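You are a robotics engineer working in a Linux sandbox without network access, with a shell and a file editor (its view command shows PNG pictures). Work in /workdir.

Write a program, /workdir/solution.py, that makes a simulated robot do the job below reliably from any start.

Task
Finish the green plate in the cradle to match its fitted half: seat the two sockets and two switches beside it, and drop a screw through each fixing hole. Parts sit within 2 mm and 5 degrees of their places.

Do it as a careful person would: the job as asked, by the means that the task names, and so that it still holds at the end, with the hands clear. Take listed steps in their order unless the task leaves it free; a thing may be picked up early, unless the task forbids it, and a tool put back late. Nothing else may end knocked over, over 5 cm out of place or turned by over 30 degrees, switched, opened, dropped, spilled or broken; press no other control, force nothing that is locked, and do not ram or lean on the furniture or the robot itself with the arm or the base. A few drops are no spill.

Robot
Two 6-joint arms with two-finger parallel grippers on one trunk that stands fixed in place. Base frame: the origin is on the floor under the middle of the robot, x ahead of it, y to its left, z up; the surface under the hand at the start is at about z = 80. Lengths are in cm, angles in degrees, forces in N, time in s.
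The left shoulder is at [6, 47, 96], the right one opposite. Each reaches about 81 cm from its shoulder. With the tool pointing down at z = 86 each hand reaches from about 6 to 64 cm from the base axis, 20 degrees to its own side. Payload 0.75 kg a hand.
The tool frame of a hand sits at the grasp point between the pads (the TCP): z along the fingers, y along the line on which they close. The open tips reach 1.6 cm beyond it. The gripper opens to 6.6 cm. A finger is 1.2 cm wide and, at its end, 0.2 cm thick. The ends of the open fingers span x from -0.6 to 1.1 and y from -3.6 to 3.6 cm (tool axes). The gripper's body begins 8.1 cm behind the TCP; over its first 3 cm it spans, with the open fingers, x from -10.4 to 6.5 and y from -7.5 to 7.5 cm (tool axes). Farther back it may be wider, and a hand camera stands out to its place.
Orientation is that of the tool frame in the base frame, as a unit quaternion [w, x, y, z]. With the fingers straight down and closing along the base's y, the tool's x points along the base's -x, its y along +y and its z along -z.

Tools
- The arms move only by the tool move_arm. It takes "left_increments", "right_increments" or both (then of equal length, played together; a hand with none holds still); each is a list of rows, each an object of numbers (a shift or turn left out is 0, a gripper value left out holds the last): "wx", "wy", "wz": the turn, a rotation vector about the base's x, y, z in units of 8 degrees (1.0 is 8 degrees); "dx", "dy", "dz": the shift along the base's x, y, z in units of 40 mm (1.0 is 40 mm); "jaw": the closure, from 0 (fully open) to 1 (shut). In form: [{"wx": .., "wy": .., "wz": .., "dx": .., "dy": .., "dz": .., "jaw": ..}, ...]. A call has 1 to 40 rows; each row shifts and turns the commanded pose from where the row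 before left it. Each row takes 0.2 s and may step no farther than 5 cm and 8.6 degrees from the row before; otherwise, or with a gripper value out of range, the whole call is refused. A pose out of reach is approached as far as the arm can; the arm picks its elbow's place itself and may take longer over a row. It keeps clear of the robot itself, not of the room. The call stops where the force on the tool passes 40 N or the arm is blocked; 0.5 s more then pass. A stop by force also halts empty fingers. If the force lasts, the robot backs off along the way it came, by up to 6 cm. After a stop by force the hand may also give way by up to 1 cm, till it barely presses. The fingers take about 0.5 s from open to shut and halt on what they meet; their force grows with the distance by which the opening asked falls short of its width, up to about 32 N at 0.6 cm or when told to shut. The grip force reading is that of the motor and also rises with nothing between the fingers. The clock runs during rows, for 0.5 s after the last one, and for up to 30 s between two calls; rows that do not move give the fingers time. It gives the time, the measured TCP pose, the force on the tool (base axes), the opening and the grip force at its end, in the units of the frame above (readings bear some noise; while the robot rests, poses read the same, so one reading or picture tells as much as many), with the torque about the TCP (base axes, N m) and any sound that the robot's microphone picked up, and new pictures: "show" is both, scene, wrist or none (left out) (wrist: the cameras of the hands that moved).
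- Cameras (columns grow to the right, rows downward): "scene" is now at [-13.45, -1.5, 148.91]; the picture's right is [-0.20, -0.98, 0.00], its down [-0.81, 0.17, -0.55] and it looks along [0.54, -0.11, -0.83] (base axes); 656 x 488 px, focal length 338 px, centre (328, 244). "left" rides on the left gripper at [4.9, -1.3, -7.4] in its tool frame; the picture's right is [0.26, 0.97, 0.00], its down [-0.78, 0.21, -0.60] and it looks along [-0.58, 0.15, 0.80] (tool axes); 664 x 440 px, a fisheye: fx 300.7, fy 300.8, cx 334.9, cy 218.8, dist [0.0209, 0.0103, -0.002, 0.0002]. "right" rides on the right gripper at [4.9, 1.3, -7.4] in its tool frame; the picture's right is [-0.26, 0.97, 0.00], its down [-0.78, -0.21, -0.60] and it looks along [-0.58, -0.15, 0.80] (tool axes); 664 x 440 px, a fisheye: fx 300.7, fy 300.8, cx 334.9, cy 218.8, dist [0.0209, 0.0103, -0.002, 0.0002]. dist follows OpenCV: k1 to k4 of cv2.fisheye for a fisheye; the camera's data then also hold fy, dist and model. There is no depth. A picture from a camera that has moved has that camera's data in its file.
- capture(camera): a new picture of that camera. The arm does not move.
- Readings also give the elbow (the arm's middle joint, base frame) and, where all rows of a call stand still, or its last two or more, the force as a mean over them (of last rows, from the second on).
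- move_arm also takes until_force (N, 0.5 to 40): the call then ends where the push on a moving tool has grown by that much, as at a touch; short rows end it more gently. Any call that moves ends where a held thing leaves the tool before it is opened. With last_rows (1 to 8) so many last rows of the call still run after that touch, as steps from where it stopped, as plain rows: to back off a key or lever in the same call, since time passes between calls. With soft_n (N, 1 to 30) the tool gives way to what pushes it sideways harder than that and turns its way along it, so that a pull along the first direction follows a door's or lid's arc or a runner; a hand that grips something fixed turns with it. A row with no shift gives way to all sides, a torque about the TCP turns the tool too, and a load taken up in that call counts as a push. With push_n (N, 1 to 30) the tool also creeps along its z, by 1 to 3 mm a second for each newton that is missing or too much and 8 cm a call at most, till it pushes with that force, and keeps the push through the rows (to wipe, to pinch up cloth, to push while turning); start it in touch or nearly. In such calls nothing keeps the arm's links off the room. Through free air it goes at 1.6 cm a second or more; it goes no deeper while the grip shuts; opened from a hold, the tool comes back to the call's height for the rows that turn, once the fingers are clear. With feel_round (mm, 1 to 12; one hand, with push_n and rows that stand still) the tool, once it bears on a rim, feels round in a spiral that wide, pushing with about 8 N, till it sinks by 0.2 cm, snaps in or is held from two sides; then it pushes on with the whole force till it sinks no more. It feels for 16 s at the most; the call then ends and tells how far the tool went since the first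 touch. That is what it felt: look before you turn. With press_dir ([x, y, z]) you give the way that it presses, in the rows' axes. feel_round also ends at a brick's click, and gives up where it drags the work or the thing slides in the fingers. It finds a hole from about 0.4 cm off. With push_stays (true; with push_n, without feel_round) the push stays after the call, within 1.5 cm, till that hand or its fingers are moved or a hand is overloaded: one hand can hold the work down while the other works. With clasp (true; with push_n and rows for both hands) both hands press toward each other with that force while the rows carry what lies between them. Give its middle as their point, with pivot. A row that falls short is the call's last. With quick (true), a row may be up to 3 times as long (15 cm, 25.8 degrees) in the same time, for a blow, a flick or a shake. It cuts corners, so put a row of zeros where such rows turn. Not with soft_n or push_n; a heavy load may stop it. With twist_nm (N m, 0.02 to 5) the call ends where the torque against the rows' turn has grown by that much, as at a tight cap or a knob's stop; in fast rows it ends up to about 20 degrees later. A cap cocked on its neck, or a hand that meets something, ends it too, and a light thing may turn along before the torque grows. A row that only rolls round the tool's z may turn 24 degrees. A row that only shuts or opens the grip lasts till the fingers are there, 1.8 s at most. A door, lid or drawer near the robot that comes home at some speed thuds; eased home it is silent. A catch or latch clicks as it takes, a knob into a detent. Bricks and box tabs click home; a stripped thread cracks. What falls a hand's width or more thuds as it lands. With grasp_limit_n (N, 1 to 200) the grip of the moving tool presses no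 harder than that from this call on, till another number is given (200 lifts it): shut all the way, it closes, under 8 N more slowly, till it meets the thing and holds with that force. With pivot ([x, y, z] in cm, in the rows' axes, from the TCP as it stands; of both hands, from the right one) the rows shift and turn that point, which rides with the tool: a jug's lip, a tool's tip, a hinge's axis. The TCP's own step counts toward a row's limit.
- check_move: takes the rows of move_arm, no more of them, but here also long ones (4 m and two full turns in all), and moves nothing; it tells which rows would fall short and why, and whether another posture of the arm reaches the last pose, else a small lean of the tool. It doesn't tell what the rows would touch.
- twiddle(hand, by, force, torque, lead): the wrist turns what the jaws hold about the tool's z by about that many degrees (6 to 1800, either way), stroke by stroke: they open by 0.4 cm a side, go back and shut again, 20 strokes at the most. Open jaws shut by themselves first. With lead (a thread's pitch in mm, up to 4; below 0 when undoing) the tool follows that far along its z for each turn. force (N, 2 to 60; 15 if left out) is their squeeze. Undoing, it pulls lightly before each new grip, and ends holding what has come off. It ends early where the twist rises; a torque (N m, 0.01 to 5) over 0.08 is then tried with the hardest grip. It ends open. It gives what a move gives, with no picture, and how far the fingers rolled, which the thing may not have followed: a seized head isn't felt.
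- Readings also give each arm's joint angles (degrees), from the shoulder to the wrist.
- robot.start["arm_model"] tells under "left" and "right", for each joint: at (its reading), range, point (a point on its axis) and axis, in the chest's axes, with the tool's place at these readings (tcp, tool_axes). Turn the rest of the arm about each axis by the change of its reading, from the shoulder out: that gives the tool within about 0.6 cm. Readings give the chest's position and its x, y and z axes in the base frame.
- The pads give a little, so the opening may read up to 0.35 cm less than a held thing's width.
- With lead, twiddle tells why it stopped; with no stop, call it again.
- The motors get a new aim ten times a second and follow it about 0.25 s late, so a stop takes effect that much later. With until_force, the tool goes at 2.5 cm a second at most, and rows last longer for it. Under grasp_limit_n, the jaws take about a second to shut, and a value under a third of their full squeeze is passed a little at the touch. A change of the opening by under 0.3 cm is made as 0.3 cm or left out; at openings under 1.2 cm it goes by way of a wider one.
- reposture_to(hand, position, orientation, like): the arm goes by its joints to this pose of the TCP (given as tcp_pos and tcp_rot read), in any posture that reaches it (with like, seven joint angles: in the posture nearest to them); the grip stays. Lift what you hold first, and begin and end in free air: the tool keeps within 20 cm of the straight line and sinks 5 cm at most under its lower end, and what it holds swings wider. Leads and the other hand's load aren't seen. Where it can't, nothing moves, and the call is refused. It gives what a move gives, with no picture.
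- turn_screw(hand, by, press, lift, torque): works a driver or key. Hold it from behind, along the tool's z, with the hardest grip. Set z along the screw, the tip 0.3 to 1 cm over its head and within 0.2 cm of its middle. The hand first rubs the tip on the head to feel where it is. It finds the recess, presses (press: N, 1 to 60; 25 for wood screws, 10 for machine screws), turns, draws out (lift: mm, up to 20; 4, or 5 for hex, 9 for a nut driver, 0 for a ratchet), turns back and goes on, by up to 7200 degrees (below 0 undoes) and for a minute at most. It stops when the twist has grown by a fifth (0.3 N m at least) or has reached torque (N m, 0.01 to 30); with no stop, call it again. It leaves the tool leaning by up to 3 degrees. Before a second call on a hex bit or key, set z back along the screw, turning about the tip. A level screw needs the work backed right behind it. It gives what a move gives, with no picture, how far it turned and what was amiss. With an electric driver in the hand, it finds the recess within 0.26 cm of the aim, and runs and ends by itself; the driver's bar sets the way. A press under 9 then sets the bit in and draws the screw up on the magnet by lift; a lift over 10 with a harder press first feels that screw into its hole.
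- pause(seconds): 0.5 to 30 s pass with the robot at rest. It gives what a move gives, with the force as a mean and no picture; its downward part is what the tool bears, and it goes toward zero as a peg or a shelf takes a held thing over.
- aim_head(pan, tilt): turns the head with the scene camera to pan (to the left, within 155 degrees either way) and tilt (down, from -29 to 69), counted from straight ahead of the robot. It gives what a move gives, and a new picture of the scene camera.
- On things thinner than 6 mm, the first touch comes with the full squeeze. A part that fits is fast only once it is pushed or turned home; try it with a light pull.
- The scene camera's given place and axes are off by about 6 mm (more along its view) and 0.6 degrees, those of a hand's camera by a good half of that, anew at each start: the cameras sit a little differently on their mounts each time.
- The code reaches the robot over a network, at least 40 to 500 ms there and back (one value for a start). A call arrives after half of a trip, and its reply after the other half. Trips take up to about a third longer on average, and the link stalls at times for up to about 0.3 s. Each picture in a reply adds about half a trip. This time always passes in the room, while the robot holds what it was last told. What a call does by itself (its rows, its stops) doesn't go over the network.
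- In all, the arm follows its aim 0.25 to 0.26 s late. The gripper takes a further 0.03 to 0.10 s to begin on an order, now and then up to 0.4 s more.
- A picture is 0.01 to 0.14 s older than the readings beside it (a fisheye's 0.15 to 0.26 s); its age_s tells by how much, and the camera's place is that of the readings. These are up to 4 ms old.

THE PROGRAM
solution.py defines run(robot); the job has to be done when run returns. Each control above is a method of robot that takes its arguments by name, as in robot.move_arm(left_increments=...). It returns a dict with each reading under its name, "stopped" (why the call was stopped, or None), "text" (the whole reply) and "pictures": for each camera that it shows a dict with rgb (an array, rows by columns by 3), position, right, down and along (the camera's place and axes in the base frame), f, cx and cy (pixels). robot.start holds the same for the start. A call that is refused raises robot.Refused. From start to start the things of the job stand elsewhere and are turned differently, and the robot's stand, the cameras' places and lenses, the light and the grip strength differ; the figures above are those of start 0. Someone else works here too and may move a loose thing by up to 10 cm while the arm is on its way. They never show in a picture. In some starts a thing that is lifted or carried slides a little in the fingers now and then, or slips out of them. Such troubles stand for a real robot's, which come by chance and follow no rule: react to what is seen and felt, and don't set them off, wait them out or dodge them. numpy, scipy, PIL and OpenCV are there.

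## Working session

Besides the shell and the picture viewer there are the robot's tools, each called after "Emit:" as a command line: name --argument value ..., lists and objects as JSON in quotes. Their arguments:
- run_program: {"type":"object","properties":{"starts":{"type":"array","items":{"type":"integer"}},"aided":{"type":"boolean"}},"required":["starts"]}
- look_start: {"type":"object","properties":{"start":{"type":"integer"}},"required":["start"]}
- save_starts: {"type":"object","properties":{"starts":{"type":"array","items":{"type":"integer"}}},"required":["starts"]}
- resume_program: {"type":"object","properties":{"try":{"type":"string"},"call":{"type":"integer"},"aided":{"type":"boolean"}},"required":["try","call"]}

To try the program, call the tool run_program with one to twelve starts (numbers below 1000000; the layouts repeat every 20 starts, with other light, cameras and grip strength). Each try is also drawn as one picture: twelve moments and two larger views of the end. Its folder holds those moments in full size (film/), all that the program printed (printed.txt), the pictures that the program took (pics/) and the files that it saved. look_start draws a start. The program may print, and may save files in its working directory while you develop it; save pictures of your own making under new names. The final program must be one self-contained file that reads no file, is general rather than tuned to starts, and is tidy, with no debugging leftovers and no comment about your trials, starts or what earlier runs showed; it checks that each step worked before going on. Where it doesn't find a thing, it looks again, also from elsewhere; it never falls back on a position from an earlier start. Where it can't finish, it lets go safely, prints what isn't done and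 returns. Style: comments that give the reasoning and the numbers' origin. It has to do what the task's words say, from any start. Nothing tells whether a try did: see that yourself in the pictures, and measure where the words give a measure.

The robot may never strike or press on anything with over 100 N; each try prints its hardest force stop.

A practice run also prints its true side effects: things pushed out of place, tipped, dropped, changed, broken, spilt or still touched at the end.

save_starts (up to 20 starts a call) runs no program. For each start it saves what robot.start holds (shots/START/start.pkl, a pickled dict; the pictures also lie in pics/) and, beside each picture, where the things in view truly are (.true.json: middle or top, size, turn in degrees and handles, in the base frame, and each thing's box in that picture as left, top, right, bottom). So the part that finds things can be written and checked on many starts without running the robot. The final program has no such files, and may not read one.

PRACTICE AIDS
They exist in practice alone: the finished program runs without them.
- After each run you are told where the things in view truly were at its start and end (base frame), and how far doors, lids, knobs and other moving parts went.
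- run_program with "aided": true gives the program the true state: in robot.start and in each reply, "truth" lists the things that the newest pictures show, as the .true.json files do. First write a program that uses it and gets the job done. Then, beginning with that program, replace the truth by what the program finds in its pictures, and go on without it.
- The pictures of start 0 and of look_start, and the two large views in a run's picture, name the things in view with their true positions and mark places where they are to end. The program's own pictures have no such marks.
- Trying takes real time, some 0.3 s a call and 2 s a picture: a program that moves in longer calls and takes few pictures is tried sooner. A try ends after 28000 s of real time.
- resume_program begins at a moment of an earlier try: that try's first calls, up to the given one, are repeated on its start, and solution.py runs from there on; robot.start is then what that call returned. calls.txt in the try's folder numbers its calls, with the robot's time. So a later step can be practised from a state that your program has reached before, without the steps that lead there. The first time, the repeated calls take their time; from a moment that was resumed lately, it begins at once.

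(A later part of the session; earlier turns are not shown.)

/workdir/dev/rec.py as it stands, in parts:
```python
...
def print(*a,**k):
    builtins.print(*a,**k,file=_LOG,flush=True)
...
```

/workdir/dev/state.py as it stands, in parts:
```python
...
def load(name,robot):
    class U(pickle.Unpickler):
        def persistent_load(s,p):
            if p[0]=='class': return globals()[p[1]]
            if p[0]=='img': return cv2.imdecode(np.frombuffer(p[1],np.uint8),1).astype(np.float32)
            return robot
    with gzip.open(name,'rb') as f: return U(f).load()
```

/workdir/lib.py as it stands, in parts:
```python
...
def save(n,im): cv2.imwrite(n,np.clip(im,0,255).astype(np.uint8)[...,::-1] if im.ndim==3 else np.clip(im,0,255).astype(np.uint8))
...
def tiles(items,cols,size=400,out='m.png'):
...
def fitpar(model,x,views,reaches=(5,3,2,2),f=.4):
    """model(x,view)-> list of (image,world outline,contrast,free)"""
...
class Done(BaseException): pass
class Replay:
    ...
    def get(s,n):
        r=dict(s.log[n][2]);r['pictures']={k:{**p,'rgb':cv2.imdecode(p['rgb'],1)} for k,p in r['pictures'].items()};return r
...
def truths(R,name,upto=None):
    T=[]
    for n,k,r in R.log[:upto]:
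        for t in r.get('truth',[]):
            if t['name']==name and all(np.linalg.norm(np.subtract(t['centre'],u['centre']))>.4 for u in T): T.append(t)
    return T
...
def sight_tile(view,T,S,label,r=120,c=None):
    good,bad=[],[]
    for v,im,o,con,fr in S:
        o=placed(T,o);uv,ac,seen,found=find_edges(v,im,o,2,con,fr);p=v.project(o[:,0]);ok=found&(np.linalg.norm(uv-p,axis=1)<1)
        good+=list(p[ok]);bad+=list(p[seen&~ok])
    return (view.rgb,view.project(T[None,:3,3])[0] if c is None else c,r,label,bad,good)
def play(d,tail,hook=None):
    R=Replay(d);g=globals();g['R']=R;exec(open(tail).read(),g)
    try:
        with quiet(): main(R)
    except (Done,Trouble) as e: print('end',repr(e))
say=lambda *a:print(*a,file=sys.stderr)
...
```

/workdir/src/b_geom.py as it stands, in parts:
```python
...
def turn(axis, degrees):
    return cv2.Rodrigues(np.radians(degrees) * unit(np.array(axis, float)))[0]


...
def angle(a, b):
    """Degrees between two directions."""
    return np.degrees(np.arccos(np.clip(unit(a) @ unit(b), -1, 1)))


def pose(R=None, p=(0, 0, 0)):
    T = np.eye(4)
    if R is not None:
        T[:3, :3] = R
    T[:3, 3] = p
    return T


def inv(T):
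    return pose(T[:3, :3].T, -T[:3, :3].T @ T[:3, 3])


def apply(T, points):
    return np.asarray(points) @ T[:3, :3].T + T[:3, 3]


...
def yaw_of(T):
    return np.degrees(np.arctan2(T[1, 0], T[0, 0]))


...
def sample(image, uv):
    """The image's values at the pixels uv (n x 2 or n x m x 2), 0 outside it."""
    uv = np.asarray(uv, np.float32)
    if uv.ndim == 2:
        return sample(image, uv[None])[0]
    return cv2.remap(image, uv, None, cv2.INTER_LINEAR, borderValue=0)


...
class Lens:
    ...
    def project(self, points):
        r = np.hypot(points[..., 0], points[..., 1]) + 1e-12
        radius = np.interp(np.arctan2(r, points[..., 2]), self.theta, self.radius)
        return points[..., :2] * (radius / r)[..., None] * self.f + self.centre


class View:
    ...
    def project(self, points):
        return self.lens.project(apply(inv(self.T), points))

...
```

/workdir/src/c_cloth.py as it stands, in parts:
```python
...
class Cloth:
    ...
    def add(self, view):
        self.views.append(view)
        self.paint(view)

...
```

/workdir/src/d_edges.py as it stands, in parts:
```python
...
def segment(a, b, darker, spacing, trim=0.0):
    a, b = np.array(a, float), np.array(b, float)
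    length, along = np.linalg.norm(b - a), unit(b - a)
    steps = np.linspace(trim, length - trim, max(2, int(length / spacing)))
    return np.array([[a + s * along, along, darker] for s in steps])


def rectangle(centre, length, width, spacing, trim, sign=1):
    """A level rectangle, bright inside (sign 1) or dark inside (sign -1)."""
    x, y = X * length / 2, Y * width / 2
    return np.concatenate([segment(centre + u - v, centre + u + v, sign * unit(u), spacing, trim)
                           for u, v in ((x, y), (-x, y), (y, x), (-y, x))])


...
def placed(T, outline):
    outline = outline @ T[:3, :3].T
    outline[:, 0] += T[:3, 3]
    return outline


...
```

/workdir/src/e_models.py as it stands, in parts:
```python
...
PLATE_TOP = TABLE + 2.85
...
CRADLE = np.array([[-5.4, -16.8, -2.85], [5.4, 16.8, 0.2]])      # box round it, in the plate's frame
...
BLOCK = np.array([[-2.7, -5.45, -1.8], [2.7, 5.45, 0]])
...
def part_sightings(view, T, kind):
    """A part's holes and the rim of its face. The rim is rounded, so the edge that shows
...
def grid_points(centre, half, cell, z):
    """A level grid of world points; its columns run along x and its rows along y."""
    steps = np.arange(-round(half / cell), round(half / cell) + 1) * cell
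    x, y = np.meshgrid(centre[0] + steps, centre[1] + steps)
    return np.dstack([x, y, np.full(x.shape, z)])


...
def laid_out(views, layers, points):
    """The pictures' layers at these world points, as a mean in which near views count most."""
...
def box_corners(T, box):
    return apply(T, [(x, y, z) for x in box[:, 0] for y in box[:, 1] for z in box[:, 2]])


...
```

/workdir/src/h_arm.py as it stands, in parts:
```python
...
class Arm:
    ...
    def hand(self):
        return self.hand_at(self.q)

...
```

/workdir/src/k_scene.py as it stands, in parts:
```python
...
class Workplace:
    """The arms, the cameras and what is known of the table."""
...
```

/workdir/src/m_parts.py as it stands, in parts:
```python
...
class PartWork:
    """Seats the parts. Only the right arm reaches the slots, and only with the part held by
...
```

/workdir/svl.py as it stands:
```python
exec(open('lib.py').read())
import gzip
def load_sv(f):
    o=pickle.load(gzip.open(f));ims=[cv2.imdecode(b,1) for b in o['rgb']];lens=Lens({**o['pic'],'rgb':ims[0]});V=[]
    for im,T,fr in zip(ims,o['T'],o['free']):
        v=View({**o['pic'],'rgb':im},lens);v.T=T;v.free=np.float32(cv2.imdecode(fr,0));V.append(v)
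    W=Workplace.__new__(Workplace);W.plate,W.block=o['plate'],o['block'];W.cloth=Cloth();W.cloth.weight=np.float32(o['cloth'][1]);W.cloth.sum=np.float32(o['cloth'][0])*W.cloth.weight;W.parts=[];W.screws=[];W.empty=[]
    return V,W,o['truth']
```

View /workdir/m.png

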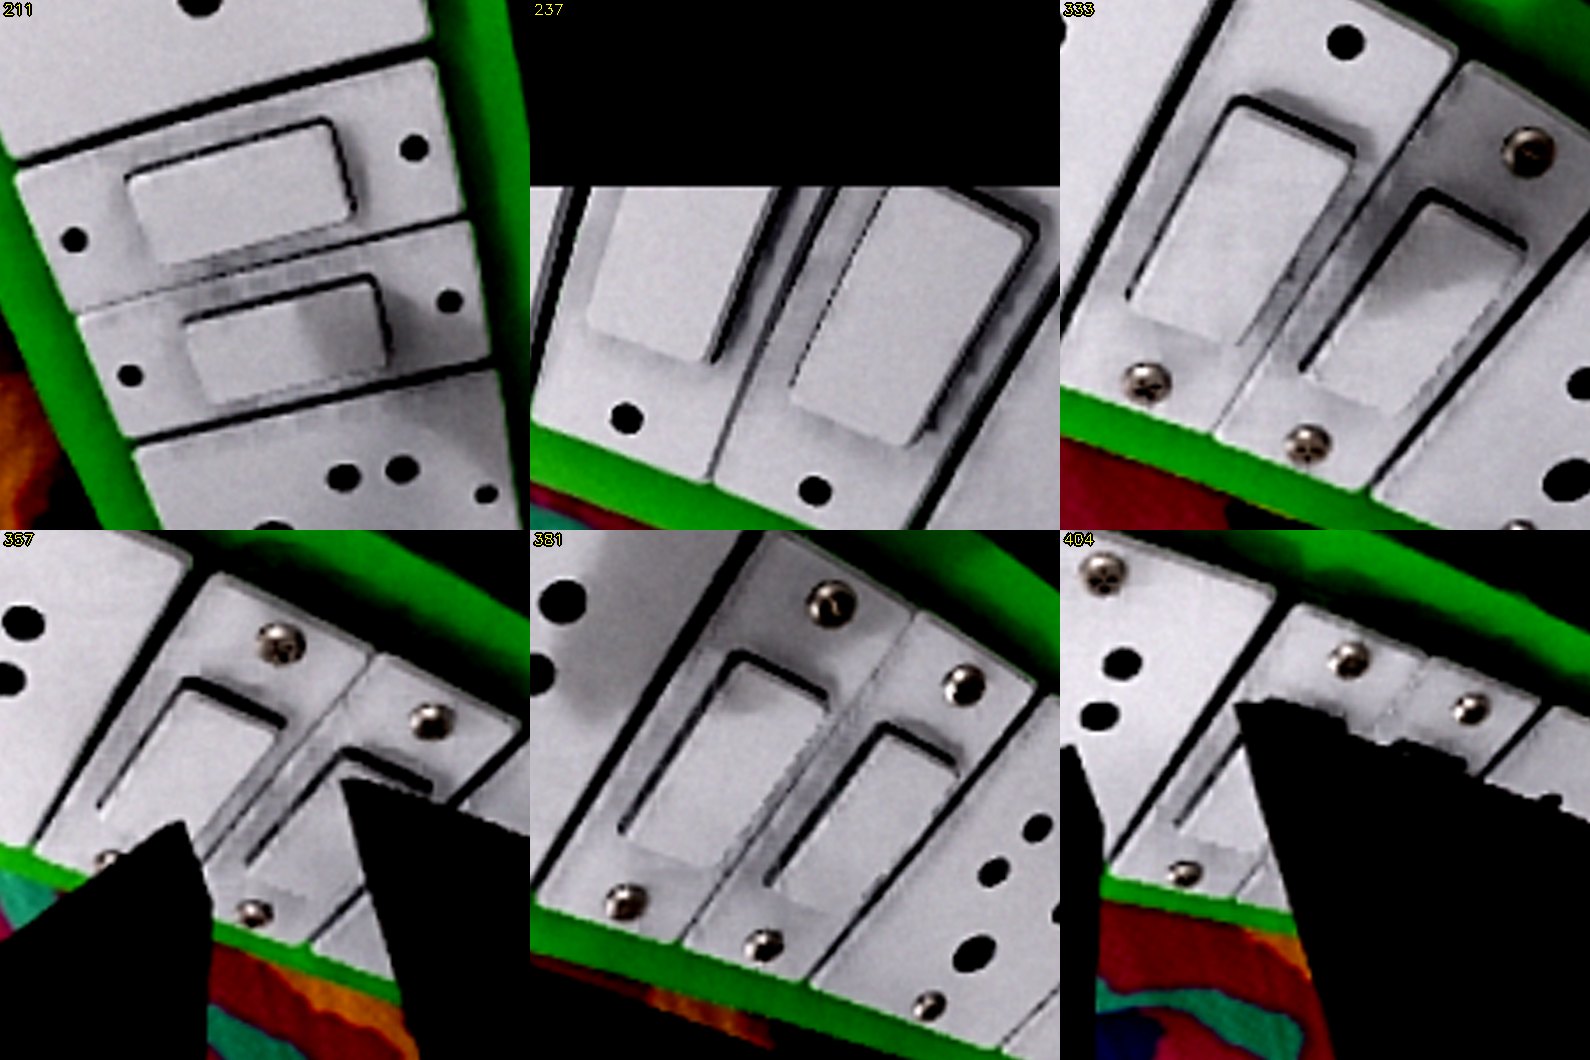

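```bash
cd /workdir && python3 - <<'E'
import json,glob,numpy as np
for s in range(20):
    T=[]
    for f in glob.glob(f'shots/{s}/pics/*.true.json'):
        o=json.load(open(f));T+=o if isinstance(o,list) else o['things']
    pl=[t for t in T if 'half' in t['name']]
    if not pl: continue
    c=np.array(pl[0]['centre'])*(1,1,0)
    S={tuple(t['centre']):t for t in T if t['name']=='fixing screw'}
    print(s,len(S),pl[0]['centre'][:2],[((np.array(k)-c).round(1).tolist(),t['yaw'],t['tilt']) for k,t in S.items() if t['tilt']>8])
E
cat > t2.py <<'E'
exec(open('svl.py').read())
it=[]
V,W,T=load_sv('st/sv_019_41_31.pkl')
t=[t for t in T if t['tilt']>8][0]
Vs=sorted([v for v in V if sample(v.free,v.project(t['at'][None]))[0]>.9],key=lambda v:np.linalg.norm(v.eye-t['at']))[:3]
for v in Vs: it.append((v.rgb,v.project(t['at'][None])[0],50,apply(inv(W.plate),v.eye).round(),v.project(box_corners(W.block,BLOCK))))
at=apply(W.plate,(-3.3,-15.5,-2.5))
Vs=sorted([v for v in V if sample(v.free,v.project(at[None]))[0]>.9],key=lambda v:np.linalg.norm(v.eye-at))
for v in Vs[:2]+Vs[4:7]: it.append((v.rgb,v.project(at[None])[0],110,apply(inv(W.plate),v.eye).round(),v.project(box_corners(W.plate,CRADLE))))
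tiles(it,4,380)
E
python3 t2.py; ls runs/019_start47/pics | grep png | head -18 | tr '\n' ' '
```

```text
0 7 [37.8, -10.0] []
1 8 [37.8, -15.0] [([-6.2, -23.4, 80.8], 172.0, 22), ([2.0, -29.6, 80.2], 105.0, 85)]
2 1 [37.8, -20.0] []
3 1 [47.8, -25.0] []
4 2 [37.8, -20.0] [([-14.7, -17.1, 80.2], 66.0, 85)]
5 4 [37.8, -25.0] []
6 8 [37.8, -25.0] [([3.4, -21.5, 80.2], -169.0, 85)]
7 0 [42.8, -30.0] []
8 3 [47.8, -10.0] []
9 5 [37.8, -20.0] []
10 6 [42.8, -15.0] [([-11.3, -22.7, 80.2], 121.0, 84), ([-2.2, -25.0, 81.9], 178.0, 24)]
11 4 [37.8, -20.0] [([5.6, -21.4, 80.2], -62.0, 85)]
12 5 [37.8, -25.0] []
13 6 [42.8, -20.0] []
15 1 [37.8, -30.0] []
16 1 [37.8, -10.0] []
17 7 [37.8, -20.0] []
18 5 [37.8, -15.0] [([-11.9, -6.8, 80.2], 176.0, 85), ([-9.8, -19.3, 80.2], -29.0, 85)]
19 4 [37.8, -20.0] []
000_left.png 000_right.png 000_scene.png 005_scene.png 007_right.png 010_right.png 012_right.png 015_right.png 017_right.png 020_right.png 023_right.png 025_right.png 028_right.png 030_right.png 033_right.png 035_right.png 038_right.png 040_right.png 
```

View /workdir/m.png

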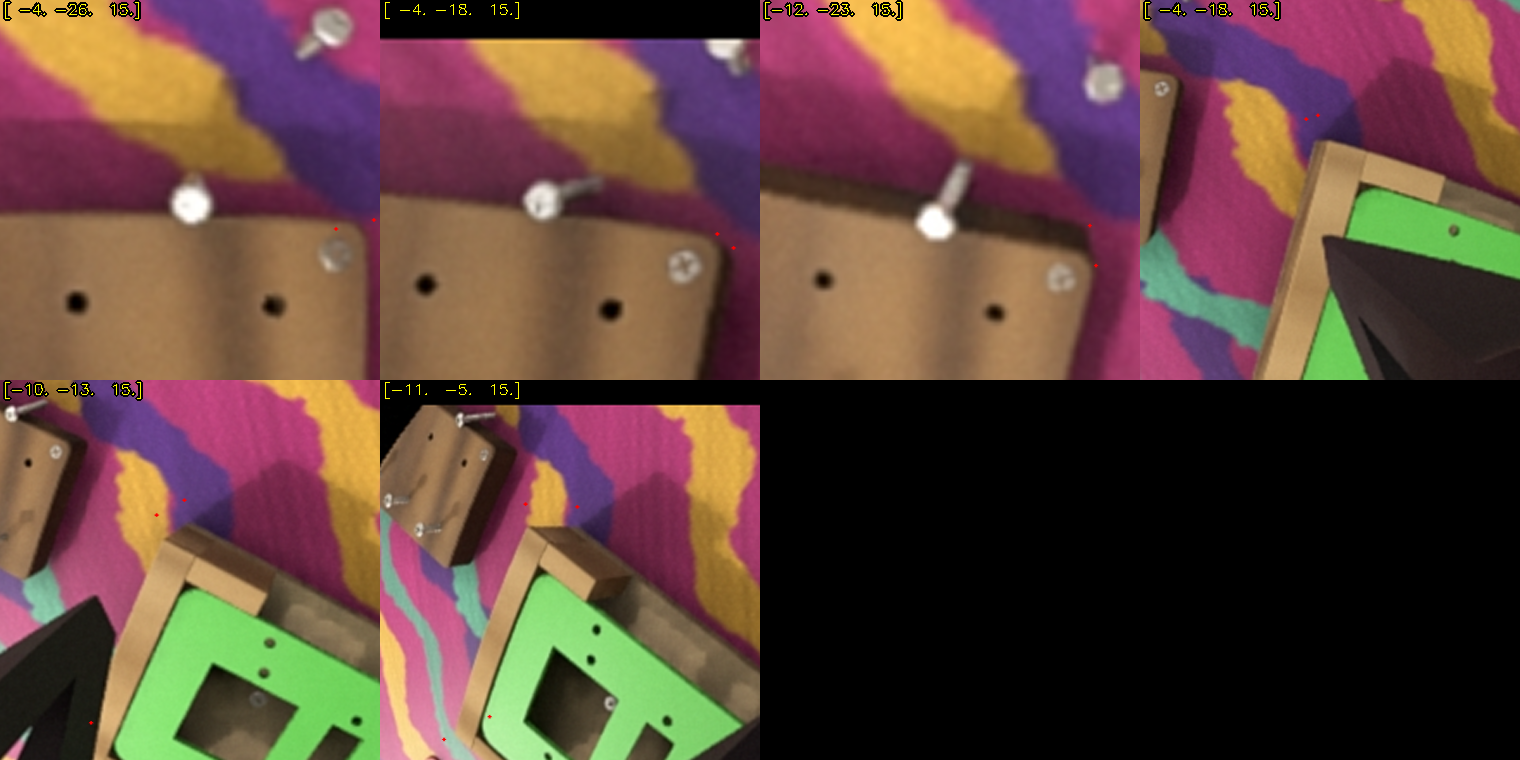

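```bash
cd /workdir && cat > t2.py <<'E'
exec(open('svl.py').read())
def wood(v):
    r,g,b=cv2.split(v.rgb)
    return r,g,b
for f in ['st/sv_019_41_31.pkl','st/sv_019_40_31.pkl','st/sv_019_45_31.pkl','st/sv_018_23_31.pkl','st/sv_019_52_31.pkl']:
    V,W,T=load_sv(f)
    for v in V:
        r,g,b=cv2.split(v.rgb);v.g=g.copy()
    def model(x,v):
        B=W.plate@pose(turn(Z,x[5]),(x[0],x[1],x[2]))
        return [(v.g,placed(B,rectangle(np.zeros(3),x[3],x[4],.15,.5)),8,v.free)]
    b=(inv(W.plate)@W.block)
    print(f,b[:3,3],round(yaw_of(b),1),fitpar(model,[*b[:3,3],5.4,10.9,0],V).round(2))
    def model(x,v):
        o=np.concatenate([segment((-4,-x[1],x[2]),(4,-x[1],x[2]),-Y,.15)]+[segment((s*x[0],-15.8,x[2]),(s*x[0],-13.2,x[2]),s*X,.15) for s in (1,-1)])
        return [(v.g,placed(W.plate,o),8,v.free)]
    print('   cradle',fitpar(model,[4.9,16.2,.1],V,(8,5,3,2)).round(2))
V,W,T=load_sv('st/sv_019_41_31.pkl')
ims=[]
for z in (83.0,80.6,80.0):
    g=apply(W.plate,grid_points((0,-11),8,.04,z-PLATE_TOP))
    im=laid_out(V,lambda v:cv2.split(v.rgb),g)
    for k in range(-8,9): im[:6,min(400,200+25*k)]=0;im[min(400,200+25*k),:6]=0
    ims.append(im)
save('m.png',np.hstack(ims))
E
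python3 t2.py
```

```text
Traceback (most recent call last):
  File "/workdir/t2.py", line 13, in <module>
    print(f,b[:3,3],round(yaw_of(b),1),fitpar(model,[*b[:3,3],5.4,10.9,0],V).round(2))
                                       ~~~~~~^^^^^^^^^^^^^^^^^^^^^^^^^^^^^^^
  File "<string>", line 47, in fitpar
  File "<string>", line 46, in res
ValueError: operands could not be broadcast together with shapes (216,2) (226,2) 
```

```bash
cd /workdir && python3 - <<'E'
s=open('t2.py').read()
s=s.replace("placed(B,rectangle(np.zeros(3),x[3],x[4],.15,.5))","placed(B,rectangle(np.zeros(3),5.4,10.9,.15,.5)*[[x[3]/5.4,x[4]/10.9,1],[1,1,1],[1,1,1]])")
open('t2.py','w').write(s)
E
python3 t2.py
```

```text
n 1123 med 0.1268883089796752
st/sv_019_41_31.pkl [ -3.094 -26.432  -1.05 ] 0.0 [ -2.98 -26.51  -1.49   5.57  11.15   0.04]
n 552 med 0.13135883149402763
   cradle [ 4.8  16.37  0.13]
n 1131 med 0.19319919421177115
st/sv_019_40_31.pkl [ -3.216 -26.478  -1.05 ] -0.0 [ -3.   -26.51  -1.5    5.58  11.14   0.03]
n 537 med 0.12217800010088584
   cradle [ 4.79 16.37  0.12]
n 1232 med 0.14857779915998764
st/sv_019_45_31.pkl [ -3.126 -26.464  -1.05 ] -0.0 [ -2.96 -26.53  -1.49   5.57  11.16   0.07]
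n 555 med 0.17361516983579942
   cradle [ 4.78 16.37  0.13]
n 1372 med 0.1527958961547768
st/sv_018_23_31.pkl [ -3.127 -26.41   -1.05 ] -0.0 [ -2.97 -26.52  -1.49   5.56  11.15   0.03]
n 565 med 0.14853112141544628
   cradle [ 4.78 16.37  0.13]
n 1285 med 0.14468327579442536
st/sv_019_52_31.pkl [ -3.117 -26.432  -1.05 ] 0.0 [ -2.99 -26.51  -1.5    5.57  11.16   0.02]
n 516 med 0.1373291084217772
   cradle [ 4.79 16.37  0.12]
```

View /workdir/m.png

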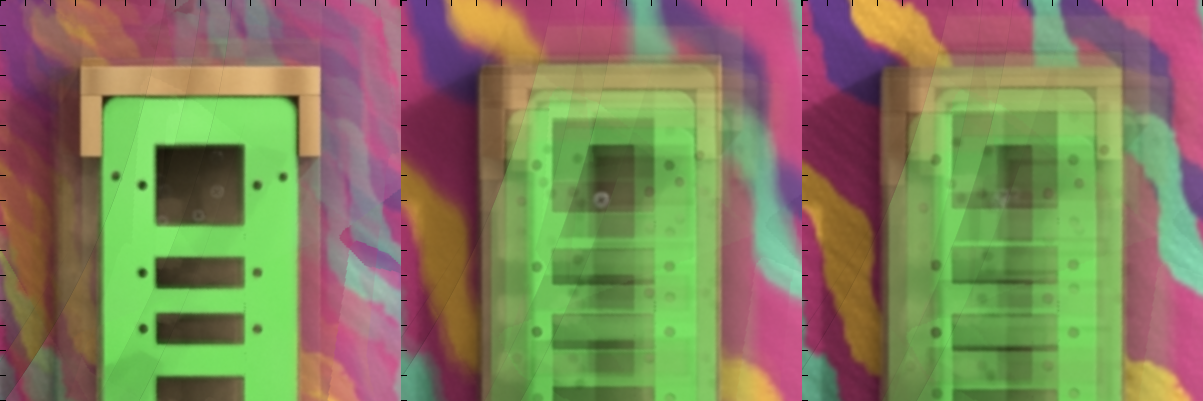

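```bash
cd /workdir && python3 - <<'E'
exec(open('lib.py').read())
seen=set()
for d in sorted(glob.glob('runs/01[2-9]*/rec.pkl')):
    n=d.split('/')[1];s=int(n.split('start')[1])%20
    if s in seen: continue
    seen.add(s);R=Replay(n)
    c=np.array(truths(R,'half-fitted plate',40)[0]['centre'])*(1,1,0)
    print(n,[((np.array(t['centre'])-c).round(1).tolist(),t['yaw'],t['tilt'],t['foot_top_z']) for t in truths(R,'fixing screw',40) if t['tilt']>8 or t['centre'][2] not in (80.9,81.7)])
E
```

```text
012_start20 []
012_start21 [([-6.2, -23.4, 80.8], 172.0, 22, [79.9, 81.8]), ([2.0, -29.6, 80.2], 105.0, 85, [79.8, 80.6])]
012_start22 [([2.8, -28.0, 80.2], -101.0, 85, [79.7, 80.7]), ([3.9, -23.6, 80.2], 118.0, 85, [79.8, 80.6])]
012_start23 []
012_start24 [([-14.7, -17.1, 80.2], 66.0, 85, [79.8, 80.6]), ([-7.0, -17.9, 80.2], -79.0, 85, [79.7, 80.7])]
012_start26 [([3.4, -21.5, 80.2], -169.0, 85, [79.8, 80.6])]
012_start28 [([2.9, -31.0, 80.2], -90.0, 85, [79.8, 80.6]), ([3.6, -34.4, 80.2], -96.0, 84, [79.8, 80.6])]
012_start34 [([-7.3, -27.9, 80.2], 156.0, 85, [79.7, 80.7]), ([-7.3, -31.1, 80.2], 78.0, 85, [79.8, 80.6])]
012_start38 [([-9.8, -19.3, 80.2], -29.0, 85, [79.7, 80.7]), ([-4.2, -27.9, 81.8], 162.0, 1, [80.9, 82.7]), ([-11.9, -6.8, 80.2], 176.0, 85, [79.8, 80.6])]
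019_start45 [([7.4, -39.4, 80.2], 178.0, 85, [79.8, 80.6])]
019_start49 [([0.8, -17.6, 80.2], -23.0, 85, [79.7, 80.7])]
019_start51 [([5.6, -21.4, 80.2], -62.0, 85, [79.8, 80.6])]
019_start52 [([2.5, -32.3, 80.2], -102.0, 85, [79.8, 80.6]), ([2.0, -25.3, 80.2], -165.0, 85, [79.8, 80.6])]
```

```bash
cd /workdir && for d in runs/01[3-9]_*; do f=$d/log.txt; [ -f $f ] || f=$d/printed.txt; echo $d $(grep "  hold" $f | sed 's/.*slide \([-0-9.]*\) rest \([0-9.]*\)/\1/' | tr '\n' ' ' | cut -c1-150); done; python3 - <<'E'
exec(open('lib.py').read())
R=Replay('018_start20')
for n,(name,k,r) in enumerate(R.log):
    if name=='move_arm' and 60<n<125:
        rows=k.get('right_increments') or k.get('left_increments');s='right' if 'right_increments' in k else 'left'
        if r[s+'_opening']<6 or r['stopped']: print(n,s,len(rows),r['time_s'],r[s+'_tcp_pos'],r[s+'_opening'],r[s+'_grip_force'],r['stopped'])
E
```

```text
runs/013_start21 hold [-0.02 -0.02 -0.54] change [-0. -0.09 -0.01 0.19 0.49 -0.39] 0.76 149 5.57 hold [ 0.1 -0.01 -0.65] change [ 0.12 0.01 -0.1 -0.22 -1.65
runs/013_start22 hold [-0.01 0. -0.7 ] change [ 0.01 0.09 -0.05 -0.02 -0.04 0.1 ] 0.9 179 5.54 hold [ 0.09 0.01 -0.31] change [ 0.1 0. 0.38 -0.17 -0.05
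runs/014_start21
runs/015_start21
runs/016_start21
runs/017_start20
runs/017_start21
runs/017_start22
runs/017_start23
runs/018_start20 -0.01 -0.0
runs/018_start21 0.02 -0.09 -0.05 -0.35 0.0 0.01
runs/018_start22 -0.01 -0.29 -0.04 -0.0 0.06 -0.02
runs/018_start23 -0.01 0.01
runs/019_start40 -0.01 0.0 0.0 -0.02 -0.03 -0.0 -0.01 -0.01
runs/019_start41 0.03 0.0 -0.04 -0.0 -0.0
runs/019_start43
runs/019_start44
runs/019_start45 0.01 0.37 0.16 0.01 -0.01 -0.01
runs/019_start46
runs/019_start47 -0.01 -0.0 -0.05 -0.04
runs/019_start48
runs/019_start49 -0.03 -0.0 -0.01 -0.11 0.03 -0.03 0.03 -0.04 0.06 0.01 -0.02 -0.0 -0.04 -0.03 -0.02 -0.03 0.03 0.02 -0.02 -0.01 0.01
runs/019_start50
runs/019_start51 0.32 0.1 -0.0 -0.02 0.0
runs/019_start52 -0.01 -0.33 -0.01 0.09 -0.05 0.01 -0.07
68 left 3 167.4 [53.2, -0.74, 82.81] 5.54 33.4 None
70 left 8 169.8 [53.13, -0.61, 82.8] 5.54 32.8 None
71 left 23 175.1 [26.59, -6.05, 84.19] 5.54 32.8 None
73 left 8 177.8 [26.38, -6.14, 83.24] 5.54 33.1 None
74 left 7 179.8 [26.38, -6.22, 82.71] 5.56 32.2 None
75 left 3 181.0 [26.37, -6.21, 82.71] 5.56 33.0 None
88 right 3 213.5 [26.04, -5.72, 83.3] 5.56 32.8 None
90 right 8 215.9 [26.09, -5.62, 84.25] 5.56 33.2 None
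91 right 40 217.9 [26.72, -6.39, 88.06] 0.0 25.8 stopped in row 5 (right hand): the held thing left the tool; the commanded pose is now the measured one
94 right 3 221.4 [27.03, -5.66, 87.85] 0.0 26.0 None
95 right 3 222.8 [27.02, -5.68, 87.84] 1.19 0.0 None
96 right 7 224.8 [27.36, -4.98, 88.61] 1.19 0.0 None
97 right 32 231.9 [32.92, -46.34, 100.39] 1.19 0.2 None
106 right 3 251.6 [25.71, -5.5, 83.21] 5.56 32.8 None
108 right 8 254.1 [25.79, -5.45, 84.15] 5.56 33.1 None
109 right 40 258.7 [31.82, -11.17, 88.13] 0.0 26.1 stopped in row 17 (right hand): the held thing left the tool; the commanded pose is now the measured one
112 right 3 262.2 [31.85, -11.28, 88.13] 0.0 26.1 None
113 right 3 263.8 [31.84, -11.36, 88.12] 1.19 0.0 None
114 right 6 265.6 [31.96, -11.42, 88.58] 1.19 0.0 None
115 right 25 271.2 [33.14, -46.98, 100.75] 1.19 0.0 None
119 right 3 276.2 [33.17, -46.97, 100.75] 1.19 0.2 None
120 right 3 277.5 [33.23, -46.95, 100.77] 2.4 0.1 None
124 right 3 282.5 [33.23, -46.94, 100.77] 2.4 0.0 None
```

```bash
cd /workdir && git -C /workdir status >/dev/null 2>&1 || (git init -q . 2>/dev/null; echo nogit); cat > t2.py <<'E'
exec(open('lib.py').read())
d=sys.argv[1]
old=Workplace.look
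def look(s,arm):
    v=old(s,arm)
    if arm.jaw==1 and arm.opening>2:
        pt=truths(R,'half-fitted plate',40)[0];P=s.plate@inv(pose(turn(Z,pt['yaw']+90),[*pt['centre'][:2],PLATE_TOP]))
        t=min([t for t in R.truth if t['name'] in('six amp socket','piano switch')],key=lambda t:np.linalg.norm(apply(P,t['centre'])-arm.hand[:3,3]))
        say(R.n,arm.side[0],t['name'][-6:],apply(inv(arm.hand),apply(P,t['centre'])).round(2),t['tilt'],'hand tilt',round(angle(arm.hand[:3,2],-Z)),arm.opening)
    if not s.empty or R.n>215: raise Done()
    return v
Workplace.look=look
play(d,'dev/t_full.py')
E
(python3 t2.py 019_start45 > /tmp/a 2>&1 &  python3 t2.py 019_start52 > /tmp/b 2>&1; wait; paste /tmp/a /tmp/b | column -t -s $'\t'); python3 t2.py 018_start20
```

```text
nogit
end Done('96 aim_head')bash: column: command not found
44 r socket [-0.02  0.04  0.31] 0 hand tilt 12 5.56
47 r socket [0.07 0.09 0.28] 1 hand tilt 11 5.56
69 l socket [ 0.56  0.07 -0.11] 0 hand tilt 36 5.54
72 l socket [ 0.55  0.06 -0.02] 0 hand tilt 36 5.54
89 r socket [-0.01 -0.02  0.42] 0 hand tilt 0 5.56
91 the right arm stopped in row 5 (right hand): the held thing left the tool
```

```bash
cd /workdir && rm -rf .git; paste /tmp/a /tmp/b; grep -B3 -A3 "slide 0.37\|slide -0.33\|slide 0.32\|slide -0.29\|slide -0.35" runs/01[89]*/log.txt | grep "hold\|gripped\|stage" | cut -c6-140
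```

```text
47 r socket [0.01 0.   0.26] 0 hand tilt 0 5.57	43 r socket [0.08 0.01 0.39] 0 hand tilt 0 5.54
50 r socket [-0.01 -0.05  0.38] 1 hand tilt 1 5.57	46 r socket [0.09 0.07 0.39] 1 hand tilt 1 5.54
74 r socket [0.22 0.   0.43] 0 hand tilt 0 5.54	75 l socket [ 0.03 -0.01  0.17] 0 hand tilt 1 5.54
77 r socket [ 0.17 -0.    0.76] 3 hand tilt 2 5.54	78 l socket [-0.02  0.01  0.25] 0 hand tilt 1 5.54
104 r switch [0.16 0.09 0.16] 0 hand tilt 12 5.57	97 r socket [ 0.03 -0.04  0.27] 0 hand tilt 0 5.54
107 r switch [ 0.13 -0.01  0.4 ] 0 hand tilt 12 5.57	101 r socket [ 0.08 -0.04  0.28] 3 hand tilt 3 5.54
130 r switch [ 0.19  0.16 -0.28] 0 hand tilt 24 2.09	122 l switch [0.03 0.02 0.06] 0 hand tilt 0 5.54
133 r switch [ 0.26  0.07 -0.32] 0 hand tilt 25 2.09	125 l switch [0.04 0.11 0.07] 1 hand tilt 1 5.54
148 r switch [-0.13 -0.05  0.17] 0 hand tilt 0 5.57	141 r switch [ 0.21 -0.09  0.15] 0 hand tilt 0 5.54
151 r switch [-0.07 -0.04  0.14] 0 hand tilt 1 5.57	144 r switch [ 0.12 -0.06  0.1 ] 1 hand tilt 1 5.54
161 r switch [-0.24 -0.02  0.11] 0 hand tilt 0 5.57	171 l switch [-0.03  0.08  0.06] 0 hand tilt 12 5.54
174 the switch does not sit in its slot	174 l switch [-0.04  0.08  0.1 ] 1 hand tilt 11 5.54
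183 the switch is not where it was seen	189 r switch [ 0.15 -0.13  0.24] 0 hand tilt 0 5.54
187 no loose part is in view	192 r switch [ 0.16 -0.02  0.16] 0 hand tilt 0 5.54
190 no loose part is in view	end Done()
194 the switch is not where it was seen	
gave up 194 the switch is not where it was seen	
VERDICT (8, [(2.3, -2.33, []), (-2.3, -2.33, [])])	
018_start21/log.txt:  hold True [-0.1  -0.02 -0.23 -0.01 -0.03  0.01] slide -0.35 rest 1.8
018_start22/log.txt:  hold True [-0.03  0.06 -0.2  -0.01  0.04 -0.  ] slide -0.29 rest 2.5
019_start45/log.txt:  hold True [ 0.1  -0.05  0.25  0.02 -4.94 -0.03] slide 0.37 rest 1.9
019_start51/log.txt:  hold True [ 0.02  0.02  0.32 -0.01  0.05 -0.02] slide 0.32 rest 0.3
019_start52/log.txt-  stage [28.3  0.1 80. ] 0
019_start52/log.txt:  hold True [-0.03  0.06 -0.32  0.02  0.03 -0.02] slide -0.33 rest 0.3
```

```bash
cd /workdir && cat > t2.py <<'E'
exec(open('lib.py').read())
it=[]
for d,k in (('019_start52',1),('018_start22',1)):
    old=Workplace.__dict__.get('_look',Workplace.look);Workplace._look=old;LV=[]
    def look(s,arm):
        v=old(s,arm);LV.append(v);del LV[:-2];return v
    Workplace.look=look
    oh=PartWork.__dict__.get('_ch',PartWork.check_hold);PartWork._ch=oh;cnt=[0]
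    def ch(s,arm,part):
        h0=part.held.copy();v=oh(s,arm,part)
        if cnt[0]==k:
            for vv,h in ((LV[0],h0),(LV[1],part.held)):
                c=copy.copy(vv);c.T=arm.mount;c.free=np.ones_like(c.free)
                it.append(sight_tile(c,h,part_sightings(c,h,part.kind),f'{d} {arm.side} {h[:3,3].round(2)}',110))
            raise Done()
        cnt[0]+=1;return v
    PartWork.check_hold=ch
    play(d,'dev/t_full.py')
tiles(it,4,400)
E
python3 t2.py
```

```text
end Done()
end Done()
```

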